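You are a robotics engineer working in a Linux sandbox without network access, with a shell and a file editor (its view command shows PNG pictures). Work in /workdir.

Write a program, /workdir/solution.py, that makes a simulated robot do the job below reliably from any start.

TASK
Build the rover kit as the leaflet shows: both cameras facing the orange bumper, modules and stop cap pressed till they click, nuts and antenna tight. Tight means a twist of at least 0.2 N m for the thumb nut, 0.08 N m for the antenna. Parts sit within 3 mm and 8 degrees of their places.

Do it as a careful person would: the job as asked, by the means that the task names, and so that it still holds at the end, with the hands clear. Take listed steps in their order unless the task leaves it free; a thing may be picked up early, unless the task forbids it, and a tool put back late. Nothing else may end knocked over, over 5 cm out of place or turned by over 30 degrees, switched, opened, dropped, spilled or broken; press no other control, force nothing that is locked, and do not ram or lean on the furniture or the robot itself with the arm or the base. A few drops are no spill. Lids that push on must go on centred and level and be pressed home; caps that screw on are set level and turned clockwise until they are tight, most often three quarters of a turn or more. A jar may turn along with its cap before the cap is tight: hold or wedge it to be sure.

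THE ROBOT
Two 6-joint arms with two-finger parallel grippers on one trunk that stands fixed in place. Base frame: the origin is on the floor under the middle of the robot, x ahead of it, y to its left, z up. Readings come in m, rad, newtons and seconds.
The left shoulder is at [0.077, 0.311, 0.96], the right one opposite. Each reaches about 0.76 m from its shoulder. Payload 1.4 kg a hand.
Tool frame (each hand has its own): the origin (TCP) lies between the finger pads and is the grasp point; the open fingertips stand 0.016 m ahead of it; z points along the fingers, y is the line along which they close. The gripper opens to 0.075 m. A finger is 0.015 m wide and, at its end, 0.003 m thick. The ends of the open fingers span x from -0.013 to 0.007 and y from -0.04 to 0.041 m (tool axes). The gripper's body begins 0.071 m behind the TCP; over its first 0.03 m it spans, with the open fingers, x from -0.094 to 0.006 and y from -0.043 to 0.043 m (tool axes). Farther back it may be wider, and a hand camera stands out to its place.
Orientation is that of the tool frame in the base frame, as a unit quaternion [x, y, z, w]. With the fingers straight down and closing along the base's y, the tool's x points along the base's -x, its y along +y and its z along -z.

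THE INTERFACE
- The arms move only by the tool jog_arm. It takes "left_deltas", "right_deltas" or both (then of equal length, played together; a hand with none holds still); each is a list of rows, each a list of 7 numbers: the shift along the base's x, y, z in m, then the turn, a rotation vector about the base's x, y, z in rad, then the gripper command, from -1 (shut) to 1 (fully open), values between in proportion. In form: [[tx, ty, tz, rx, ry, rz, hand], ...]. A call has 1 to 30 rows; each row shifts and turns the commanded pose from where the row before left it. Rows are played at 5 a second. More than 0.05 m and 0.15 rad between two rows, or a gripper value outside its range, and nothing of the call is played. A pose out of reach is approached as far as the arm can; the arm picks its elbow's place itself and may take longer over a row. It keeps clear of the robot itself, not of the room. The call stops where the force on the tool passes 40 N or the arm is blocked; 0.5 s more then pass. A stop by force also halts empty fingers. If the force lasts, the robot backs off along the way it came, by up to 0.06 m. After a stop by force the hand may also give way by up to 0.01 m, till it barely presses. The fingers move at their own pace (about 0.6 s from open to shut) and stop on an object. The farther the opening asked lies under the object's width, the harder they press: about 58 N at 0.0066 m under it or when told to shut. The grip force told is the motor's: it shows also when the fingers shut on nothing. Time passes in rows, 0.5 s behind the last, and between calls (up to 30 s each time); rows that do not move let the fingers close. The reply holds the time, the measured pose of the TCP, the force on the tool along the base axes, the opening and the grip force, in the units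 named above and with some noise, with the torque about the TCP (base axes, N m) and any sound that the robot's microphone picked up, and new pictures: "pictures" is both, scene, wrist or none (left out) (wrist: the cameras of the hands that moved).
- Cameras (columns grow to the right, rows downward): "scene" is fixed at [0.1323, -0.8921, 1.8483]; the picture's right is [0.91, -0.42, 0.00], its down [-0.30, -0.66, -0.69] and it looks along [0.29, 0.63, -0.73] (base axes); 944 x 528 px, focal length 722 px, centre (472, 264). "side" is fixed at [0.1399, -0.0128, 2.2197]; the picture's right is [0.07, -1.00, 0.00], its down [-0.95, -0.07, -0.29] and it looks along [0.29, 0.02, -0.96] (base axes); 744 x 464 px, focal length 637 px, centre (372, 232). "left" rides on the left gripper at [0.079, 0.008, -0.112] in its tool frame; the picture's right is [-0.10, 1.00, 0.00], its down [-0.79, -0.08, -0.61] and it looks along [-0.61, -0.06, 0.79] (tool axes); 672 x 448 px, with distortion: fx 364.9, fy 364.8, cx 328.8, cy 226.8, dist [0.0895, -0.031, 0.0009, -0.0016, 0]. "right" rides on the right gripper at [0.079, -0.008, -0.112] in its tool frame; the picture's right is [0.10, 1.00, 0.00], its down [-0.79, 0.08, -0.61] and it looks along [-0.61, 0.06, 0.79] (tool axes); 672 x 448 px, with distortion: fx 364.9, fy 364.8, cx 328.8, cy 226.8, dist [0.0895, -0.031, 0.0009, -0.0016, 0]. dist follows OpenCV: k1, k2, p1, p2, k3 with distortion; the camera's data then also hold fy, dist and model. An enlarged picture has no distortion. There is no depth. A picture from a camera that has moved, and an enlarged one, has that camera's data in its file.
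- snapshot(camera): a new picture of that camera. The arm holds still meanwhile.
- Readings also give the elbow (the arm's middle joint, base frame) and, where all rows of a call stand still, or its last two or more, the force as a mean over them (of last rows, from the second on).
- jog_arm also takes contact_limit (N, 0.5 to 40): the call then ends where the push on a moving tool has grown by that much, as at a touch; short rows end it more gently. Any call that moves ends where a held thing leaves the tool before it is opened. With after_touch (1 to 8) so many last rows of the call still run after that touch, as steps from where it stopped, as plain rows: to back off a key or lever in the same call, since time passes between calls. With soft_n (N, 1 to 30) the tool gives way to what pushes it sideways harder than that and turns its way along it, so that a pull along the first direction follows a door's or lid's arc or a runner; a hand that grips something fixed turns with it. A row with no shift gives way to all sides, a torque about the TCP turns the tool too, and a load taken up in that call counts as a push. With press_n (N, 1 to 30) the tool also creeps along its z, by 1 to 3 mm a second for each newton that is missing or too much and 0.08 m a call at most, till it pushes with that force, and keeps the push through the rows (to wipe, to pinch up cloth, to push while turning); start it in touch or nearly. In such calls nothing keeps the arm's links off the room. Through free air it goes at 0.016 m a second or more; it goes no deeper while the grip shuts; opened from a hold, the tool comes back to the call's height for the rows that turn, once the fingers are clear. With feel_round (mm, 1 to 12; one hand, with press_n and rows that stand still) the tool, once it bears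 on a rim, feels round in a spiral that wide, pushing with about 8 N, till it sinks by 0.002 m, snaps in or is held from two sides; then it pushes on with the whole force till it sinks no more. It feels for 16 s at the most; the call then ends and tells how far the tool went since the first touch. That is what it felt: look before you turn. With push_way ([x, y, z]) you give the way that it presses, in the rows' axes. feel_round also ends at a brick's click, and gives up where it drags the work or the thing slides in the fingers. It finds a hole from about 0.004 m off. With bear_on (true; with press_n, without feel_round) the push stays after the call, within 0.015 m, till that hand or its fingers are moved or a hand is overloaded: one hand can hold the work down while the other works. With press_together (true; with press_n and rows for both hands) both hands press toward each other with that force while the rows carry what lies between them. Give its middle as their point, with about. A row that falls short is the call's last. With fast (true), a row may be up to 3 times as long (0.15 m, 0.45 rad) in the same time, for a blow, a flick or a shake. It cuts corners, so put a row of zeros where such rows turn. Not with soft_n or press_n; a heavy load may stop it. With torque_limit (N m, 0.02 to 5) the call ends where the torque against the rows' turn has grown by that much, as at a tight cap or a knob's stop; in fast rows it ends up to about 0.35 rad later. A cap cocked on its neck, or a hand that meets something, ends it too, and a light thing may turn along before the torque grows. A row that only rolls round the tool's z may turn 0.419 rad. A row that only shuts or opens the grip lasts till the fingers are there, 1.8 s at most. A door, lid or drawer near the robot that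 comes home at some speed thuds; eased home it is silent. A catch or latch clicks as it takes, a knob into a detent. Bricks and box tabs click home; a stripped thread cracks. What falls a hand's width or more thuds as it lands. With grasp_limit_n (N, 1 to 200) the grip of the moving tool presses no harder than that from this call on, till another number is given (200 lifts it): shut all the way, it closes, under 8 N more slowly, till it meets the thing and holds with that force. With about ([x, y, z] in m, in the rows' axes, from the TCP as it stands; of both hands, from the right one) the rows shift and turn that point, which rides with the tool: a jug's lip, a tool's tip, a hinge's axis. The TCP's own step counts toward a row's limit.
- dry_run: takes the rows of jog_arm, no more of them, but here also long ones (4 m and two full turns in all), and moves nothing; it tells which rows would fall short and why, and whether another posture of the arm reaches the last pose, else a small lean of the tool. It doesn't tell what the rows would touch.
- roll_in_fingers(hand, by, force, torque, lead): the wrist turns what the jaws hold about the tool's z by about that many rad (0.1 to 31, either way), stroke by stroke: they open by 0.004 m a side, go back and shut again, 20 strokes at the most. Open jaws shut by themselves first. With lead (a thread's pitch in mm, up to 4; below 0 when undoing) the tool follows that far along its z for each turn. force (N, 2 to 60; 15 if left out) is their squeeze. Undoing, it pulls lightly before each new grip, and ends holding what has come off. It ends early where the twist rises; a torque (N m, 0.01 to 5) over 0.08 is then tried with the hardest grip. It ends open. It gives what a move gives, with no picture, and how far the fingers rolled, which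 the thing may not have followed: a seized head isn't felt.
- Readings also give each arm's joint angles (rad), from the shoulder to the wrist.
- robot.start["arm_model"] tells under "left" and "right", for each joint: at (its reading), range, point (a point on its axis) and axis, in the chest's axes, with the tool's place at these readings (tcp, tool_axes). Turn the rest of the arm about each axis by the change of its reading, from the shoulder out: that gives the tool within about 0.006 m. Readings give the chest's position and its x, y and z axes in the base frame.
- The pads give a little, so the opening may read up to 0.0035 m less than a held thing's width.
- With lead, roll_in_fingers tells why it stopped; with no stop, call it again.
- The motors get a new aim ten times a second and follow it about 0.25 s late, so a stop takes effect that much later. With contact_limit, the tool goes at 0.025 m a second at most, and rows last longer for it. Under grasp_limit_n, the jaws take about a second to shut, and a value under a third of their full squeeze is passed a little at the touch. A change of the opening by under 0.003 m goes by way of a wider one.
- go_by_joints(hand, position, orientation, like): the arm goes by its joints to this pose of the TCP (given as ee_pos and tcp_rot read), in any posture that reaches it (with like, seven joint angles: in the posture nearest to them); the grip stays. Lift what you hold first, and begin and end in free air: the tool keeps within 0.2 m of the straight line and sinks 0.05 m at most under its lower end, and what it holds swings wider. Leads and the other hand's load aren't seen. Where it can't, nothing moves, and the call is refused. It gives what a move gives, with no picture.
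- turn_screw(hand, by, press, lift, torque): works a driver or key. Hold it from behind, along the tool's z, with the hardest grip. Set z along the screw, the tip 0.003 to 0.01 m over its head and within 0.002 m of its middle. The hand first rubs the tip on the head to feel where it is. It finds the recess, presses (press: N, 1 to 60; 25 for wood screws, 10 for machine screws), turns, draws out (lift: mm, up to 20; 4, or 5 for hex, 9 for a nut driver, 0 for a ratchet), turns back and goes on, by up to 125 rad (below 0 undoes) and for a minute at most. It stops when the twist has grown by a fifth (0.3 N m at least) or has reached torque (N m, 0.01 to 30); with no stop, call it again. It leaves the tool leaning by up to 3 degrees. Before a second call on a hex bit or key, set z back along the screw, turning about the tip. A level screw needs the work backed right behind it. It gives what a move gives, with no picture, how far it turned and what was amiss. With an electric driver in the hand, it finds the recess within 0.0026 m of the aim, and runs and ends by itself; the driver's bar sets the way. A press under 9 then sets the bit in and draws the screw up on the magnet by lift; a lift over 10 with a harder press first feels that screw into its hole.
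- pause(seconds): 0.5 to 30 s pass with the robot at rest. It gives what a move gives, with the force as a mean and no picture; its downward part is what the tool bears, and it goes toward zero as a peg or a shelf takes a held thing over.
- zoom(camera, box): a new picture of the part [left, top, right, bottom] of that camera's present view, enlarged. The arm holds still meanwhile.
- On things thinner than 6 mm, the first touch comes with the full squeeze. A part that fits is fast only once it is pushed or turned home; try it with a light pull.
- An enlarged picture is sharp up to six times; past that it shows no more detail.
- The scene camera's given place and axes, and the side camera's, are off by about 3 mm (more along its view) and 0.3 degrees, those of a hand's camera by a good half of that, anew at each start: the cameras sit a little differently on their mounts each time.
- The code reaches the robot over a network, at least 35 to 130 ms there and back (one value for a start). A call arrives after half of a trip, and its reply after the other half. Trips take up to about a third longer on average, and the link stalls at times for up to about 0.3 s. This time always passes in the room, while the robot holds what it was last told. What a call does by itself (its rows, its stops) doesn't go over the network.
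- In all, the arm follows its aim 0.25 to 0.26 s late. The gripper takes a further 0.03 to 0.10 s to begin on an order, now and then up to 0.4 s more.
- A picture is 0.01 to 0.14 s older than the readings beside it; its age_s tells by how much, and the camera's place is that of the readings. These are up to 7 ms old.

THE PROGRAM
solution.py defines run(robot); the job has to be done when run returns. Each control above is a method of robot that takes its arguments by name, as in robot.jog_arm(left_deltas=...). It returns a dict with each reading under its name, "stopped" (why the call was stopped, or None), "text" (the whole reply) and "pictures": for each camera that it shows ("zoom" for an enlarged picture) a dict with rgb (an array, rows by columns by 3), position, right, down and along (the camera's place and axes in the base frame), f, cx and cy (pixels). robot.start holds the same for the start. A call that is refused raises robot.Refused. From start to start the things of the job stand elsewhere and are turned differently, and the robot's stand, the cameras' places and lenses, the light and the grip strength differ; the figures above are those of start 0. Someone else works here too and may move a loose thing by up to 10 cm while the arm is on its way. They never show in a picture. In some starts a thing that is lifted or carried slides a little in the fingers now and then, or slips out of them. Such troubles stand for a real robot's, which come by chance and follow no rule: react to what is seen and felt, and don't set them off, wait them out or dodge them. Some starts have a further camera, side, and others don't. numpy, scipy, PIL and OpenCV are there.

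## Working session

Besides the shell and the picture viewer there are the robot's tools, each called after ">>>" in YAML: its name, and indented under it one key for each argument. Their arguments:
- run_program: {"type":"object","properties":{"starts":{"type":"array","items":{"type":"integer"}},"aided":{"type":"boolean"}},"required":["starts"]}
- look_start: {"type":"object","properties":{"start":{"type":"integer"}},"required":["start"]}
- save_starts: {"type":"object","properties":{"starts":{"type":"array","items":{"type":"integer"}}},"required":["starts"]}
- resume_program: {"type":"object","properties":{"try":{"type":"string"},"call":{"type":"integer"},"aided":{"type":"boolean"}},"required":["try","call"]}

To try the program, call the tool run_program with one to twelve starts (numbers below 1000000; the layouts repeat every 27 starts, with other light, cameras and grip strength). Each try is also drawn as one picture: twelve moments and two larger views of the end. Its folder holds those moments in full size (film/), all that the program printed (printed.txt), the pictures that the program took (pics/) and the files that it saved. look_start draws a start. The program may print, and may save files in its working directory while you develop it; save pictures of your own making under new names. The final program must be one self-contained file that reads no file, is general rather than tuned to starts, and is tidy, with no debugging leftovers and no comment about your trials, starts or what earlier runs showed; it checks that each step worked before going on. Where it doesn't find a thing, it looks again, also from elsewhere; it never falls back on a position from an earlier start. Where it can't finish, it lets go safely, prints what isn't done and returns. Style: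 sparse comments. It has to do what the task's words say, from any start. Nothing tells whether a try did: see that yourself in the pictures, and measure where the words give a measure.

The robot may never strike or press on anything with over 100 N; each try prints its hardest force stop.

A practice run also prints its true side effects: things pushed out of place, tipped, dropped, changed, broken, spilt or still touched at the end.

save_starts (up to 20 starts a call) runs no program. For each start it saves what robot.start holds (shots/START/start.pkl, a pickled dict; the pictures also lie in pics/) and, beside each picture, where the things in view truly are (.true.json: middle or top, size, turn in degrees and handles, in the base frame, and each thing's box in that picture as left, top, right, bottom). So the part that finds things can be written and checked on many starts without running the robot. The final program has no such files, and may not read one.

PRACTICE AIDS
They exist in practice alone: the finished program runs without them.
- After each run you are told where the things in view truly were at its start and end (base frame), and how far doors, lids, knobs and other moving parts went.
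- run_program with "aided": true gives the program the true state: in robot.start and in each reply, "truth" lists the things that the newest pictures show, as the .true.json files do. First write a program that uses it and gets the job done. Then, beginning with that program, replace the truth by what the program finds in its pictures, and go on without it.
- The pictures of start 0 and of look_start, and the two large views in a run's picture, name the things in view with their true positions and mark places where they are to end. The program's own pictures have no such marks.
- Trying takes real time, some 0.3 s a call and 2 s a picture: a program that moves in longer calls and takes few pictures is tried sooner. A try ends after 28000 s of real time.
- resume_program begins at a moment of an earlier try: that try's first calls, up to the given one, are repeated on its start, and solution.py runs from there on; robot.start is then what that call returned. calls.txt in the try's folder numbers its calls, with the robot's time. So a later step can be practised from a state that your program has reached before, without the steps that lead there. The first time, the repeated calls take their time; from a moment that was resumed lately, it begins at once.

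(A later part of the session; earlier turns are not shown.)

```bash
cd /workdir; cat src/c_vision.py; cat dev/tail.py dev/mk.sh dev/stop.py dev/e12.py dev/ed.py
```

```text
# ---------------------------------------------------------------- pictures and fitting

def camera_pose(pic):
    u, _, vt = np.linalg.svd(np.c_[pic['right'], pic['down'], pic['along']])
    return pose(pic['position'], u @ vt)


class View:
    """An enlarged picture (these have no distortion), and the frame of the camera that took it."""

    def __init__(self, pic, frame, gain=1.0):
        self.frame, self.f, self.rgb = frame, float(pic['f']), pic['rgb']
        self.centre = np.array([pic['cx'], pic['cy']]) - 0.5
        self.size = np.array(self.rgb.shape[1::-1])
        self.image = cv2.GaussianBlur(np.float32(self.rgb * np.float32(gain)), (0, 0), 0.6)
        self.slopes = {}

    def balance(self):
        """The gain that gives the bench its usual colour, or None if too little of it shows."""
        grid = np.stack(np.meshgrid(np.linspace(0.42, 0.8, 40), np.linspace(-0.5, 0.45, 90), [BENCH]), -1).reshape(-1, 3)
        uv, z = self.project(grid)
        uv = uv[self.inside(uv) & (z > 0.05)]
        if len(uv) < 300:
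            return None
        rgb = sample(self.image, uv[None])[0]
        t = tone_of(rgb)
        green = t[:, 1] - (t[:, 0] + t[:, 2]) / 2
        bench = (green > 0.05) & (green < 0.3) & (t.mean(1) > 4.3) & (t[:, 1] - t[:, 0] > -0.06)
        return (np.array(GREEN) / np.median(rgb[bench], 0)).astype(np.float32) if bench.sum() > 150 else None

    def project(self, X):
        c = apply(inv(self.frame.T), X)
        return self.f * c[..., :2] / np.maximum(c[..., 2:], 1e-3) + self.centre, c[..., 2]

    def rays(self, uv):
        return unit(np.c_[(uv - self.centre) / self.f, np.ones(len(uv))]) @ self.frame.T[:3, :3].T

    def inside(self, uv):
        return ((uv > 3) & (uv < self.size - 4)).all(-1)

    def slope(self, blur):
        if blur not in self.slopes:
            soft = cv2.GaussianBlur(tone_of(self.image), (0, 0), blur)
            self.slopes[blur] = [blur * 2.5 * g for g in np.gradient(soft, axis=(1, 0))]
        return self.slopes[blur]


def sample(image, uv):
    uv = uv.astype(np.float32)
    return cv2.remap(image, uv[..., 0], uv[..., 1], cv2.INTER_LINEAR, borderMode=cv2.BORDER_REPLICATE)


def hue_first(d):
    """A difference of tones with its brightness, which shading changes, played down."""
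    return d - 0.55 * d.mean(-1, keepdims=True)


def strength(step, expect):
    """From 0 to 1: how well steps of tone across edges agree with the expected ones."""
    size = np.linalg.norm(step, axis=-1)
    sure = np.clip((np.linalg.norm(expect, axis=-1) - 0.15) / 0.25, 0, 1)
    agree = np.clip(0.3 + (unit(hue_first(step)) * unit(expect)).sum(-1), 0.03, 1)
    return size ** 2 / (size ** 2 + (0.12 + 0.2 * sure) ** 2) * (0.6 * (1 - sure) + sure * agree)


class Edges:
    """The visible edge points of one body in one view."""

    def __init__(self, view, body, scene, gap=4.0):
        self.view, self.body = view, body
        T, eye = body.T, view.frame.T[:3, 3]
        P, W = body.model.outline(apply(inv(T), eye))
        X = apply(T, P)
        uv, z = view.project(X)
        along = view.project(X + MM * W @ T[:3, :3].T)[0] - uv
        scale = view.f * MM / np.maximum(z, 1e-3)
        length = np.linalg.norm(along, axis=1)
        keep = (z > 0.03) & view.inside(uv) & (length > 0.15 * scale)
        share = np.cumsum(np.where(keep, np.minimum(1, 2 * length / gap), 0))
        keep &= np.diff(np.floor(np.r_[0, share + 1e-6])) > 0
        self.points = P[keep]
        if not keep.any():
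            return
        uv, scale, along = uv[keep], scale[keep], unit(along[keep])
        normal = along[:, ::-1] * (-1, 1)
        others = [b for b in scene if b is not body] + [body]
        seen = cast(others, eye, view.rays(uv), 0.25 * MM)[0] > np.linalg.norm(X[keep] - eye, axis=1) - 0.2 * MM
        self.points, uv, self.normal, self.scale = self.points[seen], uv[seen], normal[seen], scale[seen]
        aside = self.normal * np.maximum(1.0, 0.6 * self.scale)[:, None]
        rays = view.rays(np.vstack([uv - aside, uv + aside]))
        _, tone, which = cast(others, eye, rays)
        ground = eye + rays * ((BENCH - eye[2]) / np.minimum(rays[:, 2], -1e-6))[:, None]
        tone[(which < 0) & (ground[:, 0] > 0.4) & (ground[:, 0] < 0.8)] = tone_of(np.array(GREEN))
        n = len(uv)
        self.expect = hue_first(np.nan_to_num(tone[n:] - tone[:n]))
        self.border = which[:n] != which[n:]

    def __len__(self):
        return len(self.points)

    def place(self):
        return self.view.project(apply(self.body.T, self.points))[0]

    def jacobian(self):
        """How the points move in the picture with a twist of the body: n x 2 x 6."""
        T = inv(self.view.frame.T) @ self.body.T
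        c = apply(T, self.points)
        a = self.view.f / c[:, 2, None, None] * (T[:2, :3] - (c[:, :2] / c[:, 2:])[:, :, None] * T[2, :3])
        return np.concatenate([a, np.cross(self.points[:, None], a)], axis=2)

    def measure(self, reach):
        """Notes the likeliest edges within reach pixels across each point."""
        self.start = self.place()
        s = np.arange(-reach - 2, reach + 3.0)
        line = self.start[:, None] + s[:, None] * self.normal[:, None]
        along = (self.normal[:, ::-1] * (1, -1))[:, None]
        rgb = sum(sample(self.view.image, line + k * along) for k in (-1.5, 0, 1.5)) / 3
        tone = tone_of(rgb)
        good = strength(tone[:, 2:] - tone[:, :-2], self.expect[:, None] * 0.999)[:, 1:-1]
        rise = np.linalg.norm(rgb[:, 2:] - rgb[:, :-2], axis=2)
        a, b, c = rise[:, :-2], rise[:, 1:-1], rise[:, 2:]
        good = np.where((b >= a) & (b > c) & self.view.inside(line[:, 2:-2]), good, 0)
        where = s[2:-2] + 0.5 * (a - c) / np.minimum(a - 2 * b + c, -1e-6)
        best = np.argsort(-good, axis=1)[:, :5]
        self.found, self.good = np.take_along_axis(where, best, 1), np.take_along_axis(good, best, 1)

    def match(self, slack):
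        """Offsets to the measured edges, how far each is believed, and their noise."""
        noise = np.hypot(0.5, 0.25 * self.scale)
        d = self.found - ((self.place() - self.start) * self.normal).sum(1)[:, None]
        w = self.good * np.exp(-0.5 * np.minimum(d ** 2 / (noise ** 2 + slack ** 2)[:, None], 60))
        total = w.sum(1)
        return (w * d).sum(1) / (total + 1e-12), total / (total + 0.12), noise

    def evidence(self, slack):
        """Information on the body's pose, capped for the errors that all of its edges share."""
        d, weight, noise = self.match(slack)
        J = (self.jacobian() * self.normal[:, :, None]).sum(1)
        w = 0.3 * weight / (noise ** 2 + 0.3 * slack ** 2)
        H, g = J.T @ (w[:, None] * J), J.T @ (w * d)
        middle = self.points.mean(0)
        sight = apply(inv(self.body.T), self.view.frame.T[:3, 3]) - middle
        size = np.ptp(self.points, axis=0).max() + 5 * MM
        bias = 0.06 * MM + 0.1 * MM / self.scale.mean()
        A = adjoint(pose(middle)) * np.r_[[bias] * 3, [2 * bias / size] * 3]
        depth = np.r_[sight, 0, 0, 0] * 2 * bias / size
        cap = np.linalg.inv(np.eye(6) + H @ (A @ A.T + np.outer(depth, depth)))
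        return cap @ H, cap @ g

    def support(self):
        return self.match(0.6)[1]


def search(belief, edges, tries=1200):
    """Coarse alignment: draws errors in the directions that show most, and keeps to the best."""
    stride = max(1, sum(map(len, edges)) // 250)
    moves = [e.jacobian()[::stride] @ belief.relative(e.body, e.view.frame) for e in edges]
    total = sum(map(len, moves))
    J = np.concatenate(moves).reshape(2 * total, -1) / np.sqrt(total)
    size, ways = np.linalg.eigh(J @ belief.P @ J.T)
    main = np.flatnonzero(size > 1.2 ** 2)[-7:]
    if size[-1] < 2.5 ** 2:
        return np.zeros(len(belief.P))
    basis = belief.P @ J.T @ ways[:, main] / np.sqrt(size[main])
    moves = [m @ basis for m in moves]
    rng = np.random.default_rng(0)
    draws, width = 1.3 * rng.normal(size=(tries * len(main) // 6, len(main))), 1.0
    draws[0] = 0
    for _ in range(5):
        score = -0.002 * (draws ** 2).sum(1)
        for e, m in zip(edges, moves):
            normal = e.normal[::stride]
            reach = width * np.sqrt((m ** 2).sum((1, 2)).mean())
            blur = min((1.5, 2.5, 4.0, 6.0), key=lambda b: abs(b - reach / 5))
            uv = e.place()[::stride] + (draws @ m.reshape(-1, len(main)).T).reshape(len(draws), -1, 2)
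            gx, gy = (sample(g, uv) for g in e.view.slope(blur))
            across = gx * normal[:, :1] + gy * normal[:, 1:]
            skew = np.abs(gx * normal[:, 1:] - gy * normal[:, :1]).sum(-1) / (np.abs(across).sum(-1) + 1e-3)
            score += (strength(across, e.expect[::stride]) / (1 + 4 * skew ** 2) * e.view.inside(uv)).sum(1) / total
        best = draws[np.argsort(-score)[:12]]
        width *= 0.5
        n = 50 * len(main)
        draws = best[rng.integers(0, 12, n)] + rng.normal(size=(n, len(main))) * width * 0.6
        draws[:12] = best
    return basis @ best[0]


def fit(belief, views, bodies, scene, tries=1200):
    """Updates the belief so that the bodies' edges lie on those in the views; returns the edges."""
    def gather():
        return [e for e in (Edges(v, b, scene) for v in views for b in bodies) if len(e) > 5]

    edges = gather()
    if not edges:
        return []
    P, x = belief.P, search(belief, edges, tries)
    belief.nudge(x)
    for span in (8, 4):
        edges = gather() if x.any() else edges
        for e in edges:
            e.measure(span)
        maps = [belief.relative(e.body, e.view.frame) for e in edges]
        for slack in np.geomspace(span / 2.5, 0.4, 5):
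            H, g = np.zeros_like(P), np.zeros(len(P))
            for e, A in zip(edges, maps):
                h, b = e.evidence(slack)
                H += A.T @ h @ A
                g += A.T @ b
            s = np.flatnonzero(np.diag(H))
            K = P[:, s] @ np.linalg.inv(np.eye(len(s)) + H[np.ix_(s, s)] @ P[np.ix_(s, s)])
            step = K @ (g + H @ x)[s] - x
            belief.nudge(step)
            x = x + step
    P = P - K @ H[s] @ P
    belief.P = (P + P.T) / 2
    return edges


def support(edges, body=None):
    """The share of outline points that lie on an edge of the picture, and their number."""
    values = [e.support()[e.border] for e in edges if body is None or e.body is body]
    values = np.concatenate(values) if values else np.zeros(0)
    return (values.mean() if len(values) else 0.0), len(values)


class Camera:
    def __init__(self, name, pic, frame):
        self.name, self.frame, self.f = name, frame, pic['f']
        self.centre, self.size = np.array([pic['cx'], pic['cy']]), np.array(pic['rgb'].shape[1::-1])
        self.dist, self.gain = pic.get('dist', (0, 0)), None

    def box(self, point, size):
        """The part of the picture that shows a ball of this size round a point."""
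        c = apply(inv(self.frame.T), point)
        xy = c[:2] / max(c[2], 0.02)
        r = min(xy @ xy, 1.5)
        half = self.size / 2 / np.clip(self.size[1] * max(c[2], 0.02) / (self.f * size), 1, 6)
        uv = np.clip(self.centre + self.f * xy * (1 + self.dist[0] * r + self.dist[1] * r * r), half, self.size - half)
        return [int(round(x)) for x in (*(uv - half), *(uv + half))]


# ---------------------------------------------------------------- finding things on the bench

ROUND = ('short spacer', 'long spacer', 'nut', 'lidar', 'stop cap', 'antenna')
CELL = 2.5 * MM
PLAN = np.stack(np.meshgrid(np.arange(0.33, 0.88, CELL), np.arange(-0.56, 0.58, CELL), indexing='ij'), -1)

# colour, its tolerance in hue and brightness, the height, length and width (mm; no width: round) of its face, its foot
LOOKS = {
    'base': (BLACK, 0.10, 0.25, 45, 190, None, 0),
    'plywood deck': (WOOD, 0.12, 0.3, 21, 185, None, 16),
    'top deck': (SLATE, 0.07, 0.18, 21, 185, None, 16),
    'rack': (WOOD, 0.14, 0.35, 8, 380, 48, 0),
    'battery': (YELLOW, 0.25, 0.35, 26, 70, 38, 0),
    'computer': (LEAF, 0.16, 0.45, 26, 76, 50, 0),
    'driver': (RED, 0.3, 0.45, 16, 50, 34, 0),
    'stereo camera': (SILVER, 0.045, 0.45, 26, 88, 24, 0),
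    'lidar': (BLUE, 0.22, 0.45, 42, 48, None, 0),
    'stop cap': (RED, 0.3, 0.45, 20, 31, None, 0),
    'nut': (BRASS, 0.25, 0.45, 16, 26, None, 0),
    'short spacer': (BLUE, 0.25, 0.5, 28, 20, None, 0),
    'long spacer': (SILVER, 0.06, 0.5, 42, 20, None, 0),
    'antenna': (BLACK, 0.12, 0.35, 25, 18, None, 0),
    'mast': (WHITE, 0.06, 0.25, 100, 40, 22, 0),
}


def likeness(tone, name):
    colour, hue, light = LOOKS[name][:3]
    d = tone - tone_of(np.array(colour))
    level = d.mean(-1)
    return np.exp(-0.5 * (((d - level[..., None]) ** 2).sum(-1) / hue ** 2 + (level / light) ** 2))


def candidates(views, name, known, count=8):
    """Poses on the bench where colour and outline suit the thing and no known part shows, best first."""
    height, long, wide, foot = LOOKS[name][3:]
    X = np.dstack([PLAN, np.full(PLAN.shape[:2], BENCH + height * MM)])
    like = np.zeros(PLAN.shape[:2], np.float32)
    for view in views:
        uv, z = view.project(X)
        seen = view.inside(uv) & (z > 0.05)
        like[seen] = likeness(tone_of(sample(view.image, uv)), name)[seen]
        seen &= like > 0.03
        like[seen] *= cast(known, view.frame.T[:3, 3], view.rays(uv[seen]), -MM)[2] < 0
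    n = int((long / 2 + 30) * MM / CELL)
    a, b = np.mgrid[-n:n + 1, -n:n + 1] * CELL / MM
    yaws = np.radians(np.arange(-180, 0, 3 if name == 'rack' else 10) if wide else [-90])
    yaws = yaws[np.abs(yaws + np.pi / 2) < 0.5] if name == 'rack' else yaws
    scores = []
    for yaw in yaws:
        u, v = a * np.cos(yaw) + b * np.sin(yaw), b * np.cos(yaw) - a * np.sin(yaw)
        out = np.maximum(np.abs(u) - long / 2, np.abs(v) - wide / 2) if wide else np.hypot(u, v) - long / 2
        inner, ring = out < 0, (out > 2) & (out < 22)
        scores.append(cv2.filter2D(like.astype(np.float32), -1, (inner / inner.sum() - ring / ring.sum()).astype(np.float32)))
    best, at = np.max(scores, 0) * np.where((PLAN[..., 0] < 0.81) & (PLAN[..., 1] > -0.43), 1, 0.6), np.argmax(scores, 0)
    found = []
    for _ in range(count):
        i, j = np.unravel_index(np.argmax(best), best.shape)
        if best[i, j] < 0.06:
            break
        found.append(flat(*PLAN[i, j], BENCH + foot * MM, yaws[at[i, j]]))
        best[np.linalg.norm(PLAN - PLAN[i, j], axis=2) < min(0.75 * long, 60) * MM] = 0
    return found



# ======== development helpers
import sys, traceback, pickle, time, base64, zlib
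np.set_printoptions(precision=1,suppress=True,linewidth=200)
DBG=dict(calls=0,n=0,log=[],t=0,quiet=False)
def draw(view,edges,gamma=0.7):
    im=(255*(view.rgb/255.)**gamma).astype(np.uint8)
    for e in edges:
        if e.view is not view or not len(e): continue
        for uv,w in zip(e.place(),e.support()):
            cv2.circle(im,tuple(int(x) for x in uv*16),12,(0,255,255) if w>0.4 else (255,0,255),-1,cv2.LINE_AA,4)
    return im
def mm(d): return ' '.join('%.1f'%x for x in np.r_[d[:3]/MM,d[3:]/DEG])
def say(*a): print('%d/%.0f'%(DBG['calls'],DBG['t']),*a)
_fit=fit
def fit(belief,views,bodies,scene,*a,**k):
    edges=_fit(belief,views,bodies,scene,*a,**k); DBG['edges']=edges; DBG.setdefault('fits',[]).append(([draw(v,edges) for v in views],views,edges,[support(edges,b) for b in bodies],list(bodies)))
    return edges
def save_fit(part=None,share=None):
    fits=DBG.pop('fits',[])
    if not fits: return ''
    ims,views,edges,sup,bodies=fits[-1] if part is None else min(fits,key=lambda f:abs(f[3][f[4].index(part)][0]-share))
    for im,v in zip(ims,views):
        if v.frame.parent is not None: im=im[::-1,::-1]
        cv2.imwrite('v%04d.jpg'%v.number,im[...,::-1],[cv2.IMWRITE_JPEG_QUALITY,85])
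    return 'v%s x%d '%([v.number for v in views],len(fits))+' '.join('%s %.2f/%d'%(b.name[:5],*s) for b,s in zip(bodies,sup) if s[1]>12 and (b is part or b.name=='base' or s[0]<0.5))
class Spy:
    def __init__(s,robot): s.robot=robot; s.start=robot.start; s.Refused=robot.Refused
    def __getattr__(s,name):
        def call(**k):
            t0=time.time(); r=getattr(s.robot,name)(**k); W=DBG.setdefault('wall',{}); W[name]=W.get(name,0)+time.time()-t0; DBG['calls']+=1; DBG['t']=r.get('time',DBG['t'])
            extra=[l for l in r.get('text','').split('\n') if l.startswith('heard') or (name!='zoom' and l and l.split(':')[0] not in r and not l.startswith('stops so far'))]
            if extra or r.get('stopped'): say('   >>',name,extra,r.get('stopped') or '')
            return r
        return call
def wrap_method(cls,name,before=None,after=None):
    f=getattr(cls,name)
    def g(self,*a,**k):
        x=before(self,*a,**k) if before else None
        r=f(self,*a,**k)
        if after: after(self,r,x,*a,**k)
        return r
    setattr(cls,name,g)
def _number(self,r,x,*a): r.number=DBG['calls']
wrap_method(Rig,'picture',after=_number)
def _track(self,r,x,hands,part,*a,**k):
    s=DBG.get('seat'); say('  track',save_fit(part,r),'| moved',mm(gap(x,part.T)),*(('| off',mm(gap(s.T,part.T))) if s is not None and np.linalg.norm(gap(s.T,part.T)[:2])<0.03 else ()))
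wrap_method(Finder,'track',lambda self,hands,part,*a,**k:(DBG.pop('fits',0),part.T)[1],_track)
def _confirm(self,r,x,part,camera,*a):
    fits=DBG.pop('fits',[]); t=[]
    for ims,views,edges,sup,bodies in fits:
        v=views[0]; sh=support(edges) if False else (sum(a*b for a,b in sup)/max(1,sum(b for a,b in sup)),sum(b for a,b in sup)); t.append((sh[0],v.number,sh[1],ims[0]))
    for n in {x[1] for x in t}: cv2.imwrite('v%04d.jpg'%n,max((x for x in t if x[1]==n),key=lambda x:x[0])[3][...,::-1],[cv2.IMWRITE_JPEG_QUALITY,85])
    say('  confirm',part.name,camera,r,'at %.0f %.0f %.0f yaw %.0f |'%(*(part.T[:3,3]*1000),yaw_of(part.T)/DEG),' '.join('v%d:%.2f/%d'%(x[1],x[0],x[2]) for x in t))
wrap_method(Finder,'confirm',lambda *a:DBG.pop('fits',0),_confirm)
def _cal(self,r,x,hand):
    for ims,views,edges,sup,bodies in DBG.pop('fits',[]):
        cv2.imwrite('v%04d.jpg'%views[0].number,ims[0][::-1,::-1,::-1]); say('  calibrate',hand.side,'v%d'%views[0].number,' '.join('%s %.2f/%d'%(b.name[:5],*s) for b,s in zip(bodies,sup) if s[1]>25))
    say('  offsets',hand.flange.offsets/DEG)
wrap_method(Finder,'calibrate',lambda *a:DBG.pop('fits',0),_cal)
def _survey(self,r,x):
    for b in self.parts: say('PART',b.name,'%.1f %.1f %.1f %.1f'%(*(b.T[:3,3]*1000),yaw_of(b.T)/DEG))
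wrap_method(Finder,'survey',after=_survey)
wrap_method(Planner,'arc',after=lambda self,r,x,hand,part,T:say('ARC',hand.side,len(r),*(('%.0f..%.0f tilt %.0f'%(heading_of(r[0])/DEG,heading_of(r[-1])/DEG,tilt_of(r[0])),) if r else ())))
for _n in ('relay','drag','tap','screw','find','set_down'): wrap_method(Worker,_n,(lambda n:lambda self,*a,**k:say('>',n.upper()))(_n))
wrap_method(Builder,'shift_base',after=lambda self,r,x,goal,low:say('base off',mm(gap(goal,self.named('base').T)),'at',mm(np.r_[goal[:3,3],0,0,0])[:-18]))
def _follow(self,r,x,hand,path,push=None,**k):
    F=None if push is None else np.broadcast_to(push,(len(path),6))[-1]
    DBG['log'].append(dict(side=hand.side,q0=x[0],order0=x[1],q=hand.q,order=hand.order,lead=hand.lead,push=F,held=hand.held and hand.held.name,n=len(path),ok=r,offset=x[2],aimed=hand.aimed))
    if not DBG['quiet']: say('   ',hand.side[0],'move n',len(path),'err',mm(gap(path[-1],hand.T)),*(() if push is None else ('push',F[:3],'F',self.reply[hand.side+'_contact_force'])),'w %.1f'%(hand.width*1000))
wrap_method(Rig,'follow',lambda self,hand,*a,**k:(hand.q,hand.order,hand.offset),_follow)
wrap_method(Rig,'grip',after=lambda self,r,x,hand,*a,**k:say('   ',hand.side[0],'grip w %.1f'%(hand.width*1000),self.reply[hand.side+'_finger_force']))
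def tilt_of(T): return np.arccos(-T[2,2])/DEG
wrap_method(Planner,'plan',lambda *a,**k:time.process_time(),lambda self,r,x,part,*a,**k:sys._getframe(2).f_code.co_name=='fetch' and say('PLAN',part.name,'%.2f'%r[0],*((r[1].side,'tilt %.0f head %.0f'%(tilt_of(r[2]),heading_of(r[2])/DEG)) if r[1] else ()),'%.1fs'%(time.process_time()-x)))
def _carry(self,hand,part,seat,*a): DBG['seat']=seat
wrap_method(Worker,'carry',_carry)
wrap_method(Rig,'route',lambda *a:time.process_time(),lambda self,r,x,hand,goal,width,margin:(r is None or time.process_time()-x>4) and say('    route',hand.side,margin,r and len(r),'%.1fs'%(time.process_time()-x)))
def known_world(rig,W,side=1.0):
    M=kit_models()
    for n,T in W:
        b=Body(n,M[n],np.array(T)); rig.parts.append(b); rig.belief.loosen(b,spread(side,0.05,0.02,0 if n in ROUND else 0.7))
        if 'deck' in n:
            b=Body('bars',M['bars'],shifted(np.array(T),-0.016*UP)); rig.parts.append(b)
def part(rig,n,i=0): return [b for b in rig.parts if b.name==n][i]
def state(rig,h,tag=''):
    r=rig.reply; s=h.side
    say(tag,'tool',mm(np.r_[h.T[:3,3],0,0,0])[:-12],'F',r[s+'_contact_force'],'M',r[s+'_moment'],'w',r[s+'_grip_width'],r[s+'_finger_force'],'lead',mm(gap(forward(h.q)[0],h.order)),r['stopped'])
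# checkpoints
import io, types
def _reg():
    return {k:v for k,v in globals().items() if isinstance(v,type) and v.__module__==__name__}
class _P(pickle.Pickler):
    def persistent_id(s,o):
        if isinstance(o,type) and o.__name__ in _reg() and _reg()[o.__name__] is o: return ('class',o.__name__)
        if isinstance(o,Model): return ('model',s.names.get(id(o)))
        if isinstance(o,Spy): return ('robot',0)
class _U(pickle.Unpickler):
    def persistent_load(s,p): return {'class':lambda n:_reg()[n],'model':lambda n:s.M.get(n) or gripper_model(0.075),'robot':lambda n:s.robot}[p[0]](p[1])
def checkpoint(rig,tag):
    f=io.BytesIO(); p=_P(f,4); p.names={id(m):n for n,m in rig.models.items()}
    keep=rig.__dict__.pop('reply',None); rig.belief.P=rig.belief.P; p.dump((rig.__dict__,DBG['calls'],tag)); rig.reply=keep
    open('ck_%04d.pkl'%DBG['calls'],'wb').write(zlib.compress(f.getvalue())); say('==== checkpoint',tag)
    pickle.dump(DBG['log'],open('log.pkl','wb'))
def restore(cls,robot,text):
    u=_U(io.BytesIO(zlib.decompress(base64.b85decode(text)))); u.M=kit_models(); u.robot=robot
    d,DBG['calls'],tag=u.load(); rig=cls.__new__(cls); rig.__dict__.update(d); rig.reply=robot.start
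    for h in rig.hands: h.tool.model=gripper_model(round(h.width,3))
    return rig,tag
def script(robot,stages,cls=None):
    cls=cls or Worker; robot=Spy(robot); names=[n for n,_ in stages]
    if 'CK' in globals(): rig,tag=restore(cls,robot,CK); stages=stages[names.index(tag):]
    else: rig=cls(robot)
    try:
        for n,f in stages:
            if DBG['calls']: checkpoint(rig,n)
            DBG['seat']=None; f(rig)
    except Failed as e: say('FAILED',e)
    except Exception: say('CRASH',traceback.format_exc())
    finally: pickle.dump(DBG['log'],open('log.pkl','wb')); say('wall',{k:round(v) for k,v in DBG.get('wall',{}).items()},'cpu %.0f'%time.process_time()); print(' '*1500)

#!/bin/bash
cd /workdir; cat src/[a-y]_*.py dev/tail.py "${@/#/dev/}" > solution.py; python3 -m py_compile solution.py; date
STOP_AT=None
def run(robot):
    names=[n for n,_ in Builder.steps(None and 0 or type('X',(),{'survey':0})())]
    stages=[('%d %s'%(i,n),(lambda i:lambda rig:list(rig.steps())[i][1]())(i)) for i,n in enumerate(names)]
    script(robot,stages[:STOP_AT]+[('finish',lambda rig:rig.finish()),('end',lambda rig:0)],Builder)
def sub(fn,old,new):
    s=open('/workdir/src/'+fn).read(); assert s.count(old)==1,(fn,s.count(old),old); open('/workdir/src/'+fn,'w').write(s.replace(old,new))
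def cut(fn,a,b,new):
    s=open('/workdir/src/'+fn).read(); i=s.index(a); j=s.index(b,i+1) if b else len(s); open('/workdir/src/'+fn,'w').write(s[:i]+new+s[j:])
```

```bash
cd /workdir; cat dev/mock.py dev/mockall.sh dev/t21.py dev/t31.py dev/dv.py; ls runs; ls runs/020* | head -30
```

```text
import sys,pickle,os,time
import numpy as np
src=open(os.environ.get('SRC','/workdir/solution.py')).read()
os.makedirs('/tmp/mock',exist_ok=True); os.chdir('/tmp/mock')
exec(compile(src,'/workdir/solution.py','exec'))
STOP={}
wrap_method(Worker,'pick',lambda self,hand,part,G,width:STOP.update({hand.side:width}))
import json
N=int(sys.argv[1]); SKIP=int(sys.argv[2]) if len(sys.argv)>2 else 0
def _track(self,cameras,part,*a,**k):
    for c in cameras: self.picture(c,part.T[:3,3],0.2)
    if part.name in THREADS and part.parent is not None and not self.holder(part) and DBG.get('screwing'): part.put(DBG['screwing'].T)
    return 0.8
Finder.track=_track
wrap_method(Worker,'screw',lambda self,part,seat:DBG.update(screwing=seat),lambda *a:DBG.update(screwing=None))
def _sv(self):
    self.models=kit_models(); W=json.load(open('/workdir/dev/worlds.json'))[str(N)]
    if not any(n=='stop cap' for n,_ in W): W.append(('stop cap',flat(0.53,-0.21,BENCH)))
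    for n,T in W:
        p=self.add(n,np.array(T))
        for small,x in RACK if n=='rack' else []: self.add(small,flat(x*MM,0,8*MM),p)
        if 'deck' in n: self.add('bars',shifted(p.T,-0.016*UP))
    self.stand_aside()
Finder.survey=_sv
STIFFNESS=STIFFNESS*1e6; FRICTION=FRICTION*0
Worker.wiggle=lambda self,hand,goal,*a:self.move(hand,shifted(goal,-0.003*UP))
wrap_method(Worker,'press',lambda self,*a:setattr(self,'clicked',os.environ.get('TAP') is None))
_ck=checkpoint
def checkpoint(rig,tag):
    say('====',tag)
    if int(tag.split()[0])>=15 if tag[0].isdigit() else 0:
        os.makedirs(f'/tmp/mock/{N}',exist_ok=True); os.chdir(f'/tmp/mock/{N}'); _ck(rig,tag); os.rename('ck_%04d.pkl'%DBG['calls'],tag.split()[0]+'.pkl'); pickle.dump((rig.robot.robot.T,rig.robot.robot.w),open(tag.split()[0]+'.rob','wb'))
DBG['quiet']=True
class Mock:
    class Refused(Exception): pass
    def __init__(s,n):
        s.start=pickle.load(open(f'/workdir/shots/{n}/start.pkl','rb')); s.t=0; s.calls=0; s.pics=0
        s.T={h:pose(s.start[h+'_ee_pos'],Rotation.from_quat(s.start[h+'_tcp_rot']).as_matrix()) for h in('left','right')}
        s.mount={h:inv(s.T[h])@camera_pose(s.start['pictures'][h]) for h in s.T}; s.w={h:0.075 for h in s.T}
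    def reply(s):
        r=dict(stopped=None,time=round(s.t,1),text='',pictures={}); s.calls+=1
        for h,T in s.T.items():
            g=1 if h=='left' else -1
            q=inverse(shifted(T,-np.array([0.06,0.3*g,0.96]))); m=min((q-LOWEST).min(),(HIGHEST-q).min())
            if m<0: print('OUT OF REACH',h,q,m)
            q=q*(-g,1,1,1,g,-g)+(0,0,np.pi/2,0,np.pi/2,0)
            r.update({h+'_ee_pos':list(T[:3,3]),h+'_tcp_rot':list(Rotation.from_matrix(T[:3,:3]).as_quat()),h+'_joint angles':list(np.insert(q,2,0)),h+'_grip_width':s.w[h],h+'_contact_force':[0,0,0],h+'_moment':[0,0,0],h+'_finger_force':0})
        return r
    def jog_arm(s,**k):
        if k.get('press_n'): return dict(s.reply(),text='heard: snap')
        for h in s.T:
            rows=k.get(h+'_deltas',[]); assert len(rows)<=30
            for r in rows:
                assert np.linalg.norm(r[:3])<=0.05 and np.linalg.norm(r[3:6])<=0.15
                s.T[h]=pose(s.T[h][:3,3]+r[:3],turn(r[3:6])@s.T[h][:3,:3]); s.w[h]=max((r[6]+1)/2*0.075,STOP.get(h,0.008) if r[6]<-0.99 else 0)
        s.t+=0.5+0.2*max(len(k.get(h+'_deltas',[])) for h in s.T)
        r=s.reply()
        if k.get('torque_limit') and 'grasp_limit_n' not in k: r['stopped']='torque'
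        return r
    def pause(s,seconds): s.t+=seconds; return s.reply()
    def zoom(s,camera,box):
        p=dict(s.start['pictures'][camera]); s.pics+=1
        H,W=p['rgb'].shape[:2]; assert 0<=box[0]<box[2]<=W and 0<=box[1]<box[3]<=H,box
        if camera in s.T:
            C=s.T[camera]@s.mount[camera]; p.update(position=C[:3,3],right=C[:3,0],down=C[:3,1],along=C[:3,2])
        k=W/(box[2]-box[0]); p.update(f=p['f']*k,cx=(p['cx']-box[0])*k,cy=(p['cy']-box[1])*k,rgb=p['rgb']*0+128); p.pop('dist',0)
        return dict(pictures={'zoom':p},stopped=None,text='')
if __name__=='__main__':
    STOP_AT=None; m=Mock(N)
    if SKIP: CK=base64.b85encode(open(f'/tmp/mock/{N}/{SKIP}.pkl','rb').read()).decode(); m.T,m.w=pickle.load(open(f'/tmp/mock/{N}/{SKIP}.rob','rb'))
    t=time.time(); run(m); print('sim',m.t,'calls',m.calls,'pics',m.pics,'cpu',time.time()-t)
#!/bin/bash
# mockall.sh starts...
cd /workdir; cat src/[a-y]_*.py dev/tail.py dev/stop.py dev/e12.py > /tmp/mock_src.py
export OMP_NUM_THREADS=1 OPENBLAS_NUM_THREADS=1 SRC=/tmp/mock_src.py
echo "$@" | tr ' ' '\n' | xargs -P 2 -I{} sh -c 'python3 dev/mock.py {} > /tmp/mock_{}.txt 2>&1'
exec(open('/workdir/dev/dv.py').read())
exec(open('/workdir/dev/tail.py').read())
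import os
np.set_printoptions(precision=1,suppress=True,linewidth=200)
def loadck(fn,s):
    class R: start=pickle.load(open(f'/workdir/shots/{s}/start.pkl','rb'))
    return restore(Builder,R(),base64.b85encode(open(fn,'rb').read()).decode())[0],R.start
if __name__=='__main__':
  for d in sys.argv[1:]:
    s=int(d.split('start')[1].strip('/')); f=sorted(glob.glob(d+'/ck_*.pkl'))
    if not f: continue
    rig,st=loadck(f[-1],s)
    for h in rig.hands:
        h.note(st); q=h.q; E=gap(h.origin@forward(q)[0],h.root.T@forward(q+sag(q)+h.flange.offsets)[0]); J=gap(forward(q)[0],forward(q+h.flange.offsets)[0])
        print(d[5:],h.side[0],'off',h.flange.offsets/DEG,'root',gap(h.origin,h.root.T)*np.r_[[1000]*3,[1/DEG]*3],'joints@start',J[:3]*1000,'total',E[:3]*1000)
exec(open('/workdir/dev/t21.py').read().split("if __name__")[0])
rig,st=loadck('/workdir/runs/019_start1/ck_0365.pkl',1)
base=rig.named('base'); print(base.T[:3,3],yaw_of(base.T)/DEG,rig.named('rack').T[:3,3])
nut=rig.named('nut')
def arc(hand,T,name,tilt,q3):
    point,width=GRIPS[name][0][:2]; best=[]; run=[]
    for a in np.arange(80,-81,-4):
        G=pose(T[:3,3])@inv(hold_for(point,rig.bearing(hand,T[:3,3])+a*DEG,tilt*DEG))
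        run=run+[a] if hand.joints(G)[0][2]>q3*DEG and Planner.ease(rig,hand,G,opening(width*MM),nut,0.55)>0.55 else []
        best=max(best,run,key=len)
    return '%d..%d'%(best[0],best[-1]) if best else '-'
for x in (0.6,0.63):
  for yaw in (-35,-52,-70):
    base.local=flat(x,0.04,BENCH,yaw*DEG)
    for i,p in enumerate(POSTS):
        T=base.T@pose(np.array([*p,145.5])*MM)
        print(x,yaw,i,' | '.join(h.side[0]+' '+' '.join(arc(h,T,'nut',t,-50) for t in (44,50,56,62,68,74)) for h in rig.hands))
import glob, pickle, json, sys, time
_src=''.join(open(f).read() for f in sorted(glob.glob('/workdir/src/[a-y]_*.py')))
exec(compile(_src,'src','exec'))
np.set_printoptions(precision=4,suppress=True,linewidth=170)
def draw(view,edges=None,bodies=None,scene=None,k=1,gamma=1.0):
    im=cv2.resize((255*(view.rgb/255.)**gamma).astype(np.uint8),None,fx=k,fy=k,interpolation=cv2.INTER_CUBIC)
    if bodies is not None: edges=[Edges(view,b,scene or bodies) for b in bodies]
    for e in edges:
        if e.view is not view or not len(e): continue
        s=e.support() if hasattr(e,'found') else np.ones(len(e))
        for uv,w in zip(e.place(),s):
            cv2.circle(im,tuple(int(x) for x in ((uv+0.5)*k-0.5)*16),14,(0,255,255) if w>0.4 else (255,0,255),-1,cv2.LINE_AA,4)
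    return im
def sheet(ims,cols,fn='/tmp/m.png'):
    h=max(i.shape[0] for i in ims);w=max(i.shape[1] for i in ims)
    ims=[np.pad(i,((0,h-i.shape[0]),(0,w-i.shape[1]),(0,0))) for i in ims]
    while len(ims)%cols: ims.append(ims[0]*0)
    cv2.imwrite(fn,np.vstack([np.hstack(ims[i:i+cols]) for i in range(0,len(ims),cols)])[...,::-1])
NAMES={'rover base':'base','rover battery':'battery','rover computer':'computer','camera mast':'mast','motor driver':'driver','thumb nut':'nut'}
def truth(s):
    seen={}
    for c in ['scene','side','left','right']:
        for t in json.load(open(f'/workdir/shots/{s}/pics/000_{c}.true.json'))['things']: seen[(t['name'],tuple(t['centre']))]=t
    return [(NAMES.get(t['name'],t['name']),flat(t['centre'][0],t['centre'][1],t['foot_top_z'][0],t['yaw']*DEG)) for t in seen.values()]
def tcp(r,h): return pose(r[h+'_ee_pos'],Rotation.from_quat(r[h+'_tcp_rot']).as_matrix())
001_start0
004_start0
005_start0
006_start0
006_start3
006_start7
007_start0
008_start0
009_start0
010_start0
011_start0
012_start0
012_start3
012_start7
013_start0
014_start0
014_start3
014_start7
015_start7
016_start7
017_start1
017_start10
017_start12
017_start2
018_start0
018_start2
018_start5
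018_start8
019_start1
019_start10
019_start12
019_start3
019_start4
019_start5
020_start1
021_start5
calls.txt
film
film.png
log.pkl
pics
printed.txt
solution.py
```

```bash
cd /workdir; grep -h '>>' runs/019_*/printed.txt runs/018_*/printed.txt runs/017_*/printed.txt| sed 's/^[0-9\/]* *//' | sed 's/[0-9.]\+/N/g' | sort | uniq -c | sort -rn | cut -c1-260 | head -30; echo; for s in 1 12 3 4 10; do echo start $s; grep -A1 'move n' runs/019_start$s/printed.txt | head -0; grep -B1 '====' runs/019_start$s/printed.txt | grep track | cut -c1-150; done
```

```text
      8 >> jog_arm ['heard: snap'] 
      5 >> jog_arm [] stopped in row N (right hand): the held thing left the tool; the commanded pose is now the measured one
      2 >> jog_arm [] stopped in row N (right hand): the arm was blocked; the commanded pose is now the measured one
      2 >> jog_arm [] stopped in row N (right hand): the arm was blocked (hand on something outside); the commanded pose is now the measured one
      2 >> jog_arm [] stopped in row N (left hand): the torque grew by the amount asked; the commanded pose is now the measured one

start 1
74/113   track v[73, 74] x1 base 0.75/514 drive 0.84/162 | moved 0.5 -0.6 -0.2 0.2 0.1 -0.0 | off -0.4 -0.1 0.0 0.1 0.4 -0.1
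103/161   track v[102, 103] x1 base 0.72/703 batte 0.81/130 | moved 1.0 -0.5 -0.2 0.1 -0.7 -0.2 | off 0.5 -0.5 -0.7 0.2 -0.6 -0.3
131/198   track v[130, 131] x1 base 0.76/100 short 0.82/71 | moved 1.3 0.1 0.3 -0.3 -0.0 0.2 | off -0.7 -0.2 -0.8 0.2 0.7 0.3
155/240   track v[154, 155] x1 base 0.74/342 short 0.81/107 | moved 2.4 0.1 -0.0 -0.6 -0.1 0.0 | off 0.0 0.1 -0.6 -0.3 -0.1 -0.3
174/270   track v[173, 174] x1 base 0.75/329 short 0.69/112 | moved 1.3 -0.5 0.1 0.1 -0.5 0.0 | off 0.5 -0.2 -0.7 0.1 -0.1 0.1
197/304   track v[196, 197] x1 base 0.77/439 plywo 0.82/757 | moved 0.8 -0.1 0.8 -0.2 0.0 -0.1 | off -0.2 0.6 -0.3 -0.0 0.0 -0.0
220/344   track v[219, 220] x1 base 0.75/383 batte 0.50/16 stere 0.73/327 | moved 0.6 0.6 -0.1 -0.0 -0.2 0.1 | off 0.4 -0.5 0.2 -0.2 -0.4 0.1
279/461   track v[278, 279] x1 base 0.77/273 compu 0.80/165 | moved 0.7 -0.6 -0.5 0.1 -0.5 -0.3 | off 0.8 -0.4 -0.1 0.1 -0.2 -0.0
299/496   track v[298, 299] x1 base 0.77/49 long  0.76/129 | moved 0.9 -0.7 0.3 0.1 -0.0 0.0 | off -0.3 0.2 -0.6 0.2 0.2 0.3
321/533   track v[320, 321] x1 base 0.74/31 long  0.75/150 | moved 1.3 0.4 0.7 -0.0 0.3 0.0 | off 0.5 0.4 -0.7 0.1 -0.0 0.1
343/574   track v[342, 343] x1 base 0.76/70 long  0.76/148 | moved 1.2 0.4 -0.3 -0.2 -0.0 0.0 | off -0.0 -0.4 -0.6 0.2 0.2 0.2
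365/612   track v[364, 365] x1 base 0.75/104 top d 0.76/662 | moved 1.2 -0.6 0.2 0.2 -0.3 -0.1 | off -1.2 -0.1 -0.4 -0.1 0.0 -0.0
start 12
73/112   track v[72, 73] x1 base 0.77/506 drive 0.83/164 | moved 1.2 -1.1 3.1 -0.2 -0.1 -0.0 | off -0.4 -0.2 -0.0 0.0 0.3 0.1
97/144   track v[96, 97] x1 base 0.74/690 batte 0.82/130 | moved 1.6 0.9 0.4 0.3 -0.8 -0.9 | off 0.3 0.1 -0.8 0.0 -0.7 -1.1
120/178   track v[119, 120] x1 base 0.79/144 short 0.83/83 | moved -0.0 0.7 1.2 -0.1 -0.0 0.0 | off -0.6 0.4 -0.5 0.0 -0.1 0.2
146/218   track v[145, 146] x1 base 0.71/353 short 0.77/102 | moved 1.4 -0.4 1.4 -0.4 -0.2 -0.1 | off 0.2 0.1 -0.7 -0.1 -0.1 -0.1
169/252   track v[168, 169] x1 base 0.76/341 short 0.77/115 | moved 0.9 -0.6 0.9 -0.4 -0.3 -0.1 | off 0.2 -0.4 -0.8 -0.1 0.0 0.3
193/288   track v[192, 193] x1 base 0.78/432 plywo 0.82/750 | moved 0.5 -0.7 0.9 0.1 -0.0 -0.1 | off -0.8 -0.0 -0.3 0.1 0.0 0.1
228/370   track v[228] x1 base 0.76/137 stere 0.74/211 | moved 0.6 0.4 -1.2 0.3 0.2 0.2 | off 0.1 -0.0 -0.0 0.3 -0.2 0.0
277/476   track v[276, 277] x1 base 0.78/296 compu 0.72/168 | moved 0.5 0.6 1.1 0.4 -1.4 0.6 | off -0.1 1.1 -0.5 0.7 -1.4 0.8
298/514   track v[297, 298] x1 base 0.68/49 long  0.74/125 | moved 1.1 -0.6 1.2 0.0 -0.2 0.0 | off 0.3 -0.5 -0.7 0.1 0.0 -0.1
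319/551   track v[318, 319] x1 base 0.80/29 long  0.74/144 | moved 0.1 0.7 0.6 -0.1 0.4 0.0 | off 0.3 -0.0 -0.6 -0.2 -0.1 -0.1
341/594   track v[340, 341] x1 base 0.77/51 long  0.77/150 | moved -0.1 0.6 0.3 0.1 -0.3 0.0 | off 0.3 -0.0 -0.7 0.1 0.1 0.1
365/633   track v[364, 365] x1 base 0.73/104 top d 0.80/642 | moved -0.8 -0.1 0.6 -0.1 0.1 0.0 | off 0.0 0.6 -0.3 -0.0 -0.0 -0.1
start 3
117/166   track v[116, 117] x1 base 0.75/513 drive 0.82/152 stere 0.21/70 | moved 0.8 0.2 0.7 -0.2 -0.1 -0.0 | off -0.2 0.1 0.1 -0.0 0.2 0.1
138/201   track v[137, 138] x1 base 0.73/699 batte 0.80/129 stere 0.23/41 | moved 0.7 0.1 0.2 0.1 -0.3 -0.2 | off 0.7 -0.2 -0.6 0.1 -0.5 -0.2
167/244   track v[166, 167] x1 base 0.78/109 top d 0.44/21 short 0.80/68 stere 0.13/138 | moved 0.7 1.1 1.0 -0.2 0.1 0.2 | off 0.2 0.1 -0.6 0.0 0.1 0.
192/284   track v[191, 192] x1 base 0.75/446 short 0.80/99 batte 0.47/79 stere 0.28/70 | moved 0.4 -1.1 0.2 -0.0 -0.2 -0.1 | off 0.4 -0.3 -0.5 -0.1 -0
213/318   track v[212, 213] x1 base 0.77/343 short 0.77/104 stere 0.18/66 | moved 1.3 -0.7 0.8 -0.1 -0.1 -0.0 | off 0.3 -0.4 -0.5 0.1 0.0 -0.1
start 4
92/131   track v[91, 92] x1 base 0.73/524 drive 0.83/151 | moved 0.4 -1.0 1.3 -0.3 0.0 -0.0 | off -0.6 -1.6 0.2 -0.4 0.2 -0.2
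115/169   track v[114, 115] x1 base 0.74/696 batte 0.70/139 | moved 0.6 0.3 -0.2 0.1 -0.8 0.7 | off 0.0 0.2 -0.5 -0.0 -0.6 0.5
135/201   track v[134, 135] x1 base 0.81/104 short 0.83/65 drive 0.45/43 | moved 0.3 -1.1 0.4 -0.1 -0.2 0.0 | off 0.2 -0.0 -0.9 0.2 0.2 0.2
158/240   track v[157, 158] x1 base 0.72/348 short 0.79/105 | moved 0.9 -1.0 -0.1 -0.1 -0.4 -0.1 | off 0.7 -0.2 -0.5 -0.3 -0.5 0.2
181/276   track v[180, 181] x1 base 0.71/357 short 0.79/103 drive 0.47/35 | moved 0.1 -1.9 0.4 -0.6 0.2 -0.0 | off 0.5 -0.4 -0.4 -0.4 -0.1 0.3
203/311   track v[202, 203] x1 base 0.77/260 plywo 0.80/703 | moved 1.1 0.8 1.1 -0.0 0.0 0.3 | off 0.3 -0.2 -0.1 0.1 0.0 0.3
start 10
79/126   track v[78, 79] x1 base 0.77/516 drive 0.83/142 | moved 0.6 -0.8 1.2 -0.2 0.0 0.1 | off -0.3 -0.3 -0.4 -0.3 0.1 0.0
100/159   track v[99, 100] x1 base 0.74/704 rack 0.45/54 batte 0.74/129 | moved 1.3 0.5 0.8 -0.5 -3.1 0.1 | off 1.0 0.2 -1.2 -0.5 -3.0 -0.2
122/208   track v[121, 122] x1 base 0.77/184 short 0.81/104 | moved 0.7 0.7 0.2 -0.2 0.1 0.0 | off 0.3 0.0 -0.7 -0.2 -0.0 -0.1
148/258   track v[147, 148] x1 base 0.76/340 short 0.75/128 | moved 0.9 -0.3 2.1 -0.3 -0.1 0.0 | off 0.1 -0.6 -0.4 -0.1 0.1 0.4
169/292   track v[168, 169] x1 base 0.72/459 short 0.80/120 | moved 1.2 -0.8 0.3 -0.2 -0.2 -0.0 | off 0.2 -0.5 -0.7 0.1 0.0 0.1
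190/328   track v[189, 190] x1 base 0.76/300 plywo 0.79/703 rack 0.29/24 | moved 0.6 0.4 0.9 0.0 -0.3 0.2 | off -0.6 0.7 -0.1 0.0 -0.0 0.2
```

```bash
cd /workdir; grep -n -B7 -A4 'held thing left' runs/019_*/printed.txt runs/018_*/printed.txt runs/017_*/printed.txt | cut -c6-230 | head -90
```

```text
019_start1/printed.txt-313-370/626     r move n 3 err -0.1 0.5 0.1 0.0 0.1 0.0 w 39.7
019_start1/printed.txt-314-371/627     r grip w 23.2 52.5
019_start1/printed.txt-315-the nut slipped out
019_start1/printed.txt-316-372/628 > FIND
019_start1/printed.txt-317-374/628   confirm nut scene True at 563 -335 740 yaw -90 | v374:0.83/59
019_start1/printed.txt-318-374/628 PLAN nut 0.10 0.9s
019_start1/printed.txt-319-374/628 > RELAY
019_start1/printed.txt:320:375/631    >> jog_arm [] stopped in row 1 (right hand): the held thing left the tool; the commanded pose is now the measured one
019_start1/printed.txt-321-the arm was stopped
019_start1/printed.txt-322-375/631 PLAN nut 0.10 0.8s
019_start1/printed.txt-323-375/631 > RELAY
019_start1/printed.txt-324-377/634   track v[377] x1 nut 0.78/66 | moved 0.1 -0.3 -0.0 0.0 0.0 0.0

019_start12/printed.txt-486-658/1403     r move n 1 err -1.2 -0.4 -1.4 -0.3 0.4 0.0 w 40.3
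019_start12/printed.txt-487-661/1420     r move n 1 err 3.6 1.8 -1.7 0.5 -0.9 0.3 w 40.2
019_start12/printed.txt-488-662/1420     r move n 1 err -3.4 -2.9 -14.5 -1.2 2.4 -0.6 w 40.0
019_start12/printed.txt-489-663/1421     r move n 1 err -2.5 -0.6 -0.2 0.0 0.6 -0.2 w 40.0
019_start12/printed.txt-490-666/1433   track v[666] x1 base 0.19/31 top d 0.12/293 nut 0.23/19 nut 0.73/84 | moved -1.1 0.4 -0.3 -0.2 -0.0 -0.3 | off 11.7 2.9 22.2 -2.3 -2.2 0.1
019_start12/printed.txt-491-667/1434     r move n 1 err -0.9 -0.5 -0.1 -0.1 0.5 -0.0 w 40.0
019_start12/printed.txt-492-670/1446     r move n 1 err 1.0 -0.1 -1.5 -0.0 -0.0 0.0 w 40.2
019_start12/printed.txt:493:671/1449    >> jog_arm [] stopped in row 4 (right hand): the held thing left the tool; the commanded pose is now the measured one
019_start12/printed.txt-494-673/1451   track v[673] x1 base 0.13/38 top d 0.14/305 nut 0.29/22 nut 0.75/81 | moved -0.2 -0.3 -0.6 -0.2 -0.1 0.0 | off 11.7 2.9 21.6 -2.4 -2.3 0.1
019_start12/printed.txt-495-674/1453     r move n 1 err -0.1 0.8 -0.4 0.1 0.0 0.2 w 40.3
019_start12/printed.txt-496-675/1454     r grip w 0.0 39.3
019_start12/printed.txt-497-676/1460     r move n 28 err -0.7 -0.6 -2.0 -0.9 0.1 -0.1 push [0 0 0] F [1.3, 0.4, 1.3] w 0.0
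019_start12/printed.txt-498-678/1464     r move n 1 err 1.0 -0.8 1.0 -0.0 -0.2 -0.1 w 40.1
019_start12/printed.txt:499:679/1467    >> jog_arm [] stopped in row 4 (right hand): the held thing left the tool; the commanded pose is now the measured one
019_start12/printed.txt-500-681/1469   track v[681] x2 base 0.49/36 plywo 0.10/16 top d 0.17/311 nut 0.24/25 nut 0.71/58 | moved 0.9 -0.6 -2.8 0.2 -0.2 -0.1 | off 12.5 2.5 18.9 -2.2 -2.6 0.1
019_start12/printed.txt-501-682/1472     r grip w 22.8 54.0
019_start12/printed.txt-502-683/1478     r move n 28 err -2.9 -0.3 -5.4 -0.0 0.7 0.4 push [0 0 0] F [2.3, 0.9, 0.3] w 22.8
019_start12/printed.txt-503-685/1482     r move n 1 err -4.6 -2.5 -11.3 -0.5 1.9 0.1 w 39.9

019_start12/printed.txt-511-697/1516     r move n 1 err -1.5 -0.2 -2.3 -0.1 0.9 -0.1 w 39.9
019_start12/printed.txt-512-700/1527   track v[700] x1 base 0.16/44 top d 0.17/317 nut 0.40/34 nut 0.82/80 | moved 0.6 -0.3 0.3 0.3 -0.2 0.2 | off 8.9 3.4 21.0 -2.8 -3.0 0.1
019_start12/printed.txt-513-701/1529     r move n 1 err -1.1 0.6 -0.5 0.1 0.5 0.3 w 40.0
019_start12/printed.txt-514-704/1540     r move n 1 err 2.6 -0.5 0.9 0.1 -0.2 0.0 w 40.2
019_start12/printed.txt-515-705/1542     r move n 1 err -4.1 -1.4 -9.2 -0.4 2.0 -0.2 w 40.4
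019_start12/printed.txt-516-706/1542     r move n 1 err -1.8 0.7 1.0 0.0 -0.0 -0.1 w 40.4
019_start12/printed.txt-517-709/1553   track v[709] x2 base 0.14/43 top d 0.09/334 nut 0.20/43 nut 0.78/57 | moved 0.2 0.2 5.7 -0.0 -0.1 0.1 | off 8.8 4.0 26.7 -2.8 -3.1 0.1
019_start12/printed.txt:518:710/1557    >> jog_arm [] stopped in row 4 (right hand): the held thing left the tool; the commanded pose is now the measured one
019_start12/printed.txt-519-712/1560   track v[712] x2 base 0.21/42 top d 0.11/286 nut 0.41/32 nut 0.81/86 | moved 0.6 -0.4 -3.8 -0.1 0.2 0.2 | off 8.8 3.8 23.0 -2.9 -2.9 0.1
019_start12/printed.txt-520-713/1562     r move n 1 err -3.0 -1.4 -5.6 -0.2 1.1 0.0 w 39.8
019_start12/printed.txt-521-714/1563     r move n 1 err -0.8 -1.1 -2.8 -0.2 0.5 -0.0 w 39.8
019_start12/printed.txt-522-715/1564     r grip w 0.0 41.9

019_start12/printed.txt-578-806/1809     r move n 1 err 1.1 -0.3 0.7 -0.1 -0.2 -1.4 w 40.2
019_start12/printed.txt-579-807/1810     r move n 1 err 0.8 -0.3 0.5 -0.1 -0.1 -1.4 w 40.2
019_start12/printed.txt-580-810/1820   track v[810] x3 base 0.18/35 top d 0.16/309 nut 0.27/20 nut 0.68/62 | moved -0.4 -0.4 -0.7 -0.1 -0.1 0.0 | off 9.1 3.4 19.3 -5.6 -1.4 -0.0
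019_start12/printed.txt-581-811/1824     r move n 1 err -1.9 -1.0 -9.7 -0.4 1.2 -1.3 w 40.0
019_start12/printed.txt-582-812/1825     r move n 1 err -1.8 -0.7 -3.4 -0.2 0.8 -1.2 w 40.0
019_start12/printed.txt-583-813/1825     r move n 1 err 1.4 0.2 7.7 0.2 -0.7 -1.2 w 40.0
019_start12/printed.txt-584-816/1837     r move n 1 err 0.1 -0.4 -2.0 -0.1 0.3 -1.2 w 40.0
019_start12/printed.txt:585:817/1840    >> jog_arm [] stopped in row 4 (right hand): the held thing left the tool; the commanded pose is now the measured one
019_start12/printed.txt-586-819/1842   track v[819] x1 base 0.36/44 plywo 0.12/35 top d 0.19/315 compu 0.07/17 nut 0.42/46 nut 0.81/73 | moved 0.4 0.1 0.3 -0.1 -0.3 0.0 | off 9.2 3.4 19.6 -5.7 -1.7 0.0
019_start12/printed.txt-587-820/1844     r move n 1 err 2.5 -0.4 6.8 0.4 -1.3 -0.1 w 40.0
019_start12/printed.txt-588-821/1844     r move n 1 err -2.4 -1.1 -10.7 -0.4 1.4 -0.0 w 40.0
019_start12/printed.txt-589-822/1845     r move n 1 err -0.4 0.2 6.7 0.1 -0.4 -0.1 w 40.1
```

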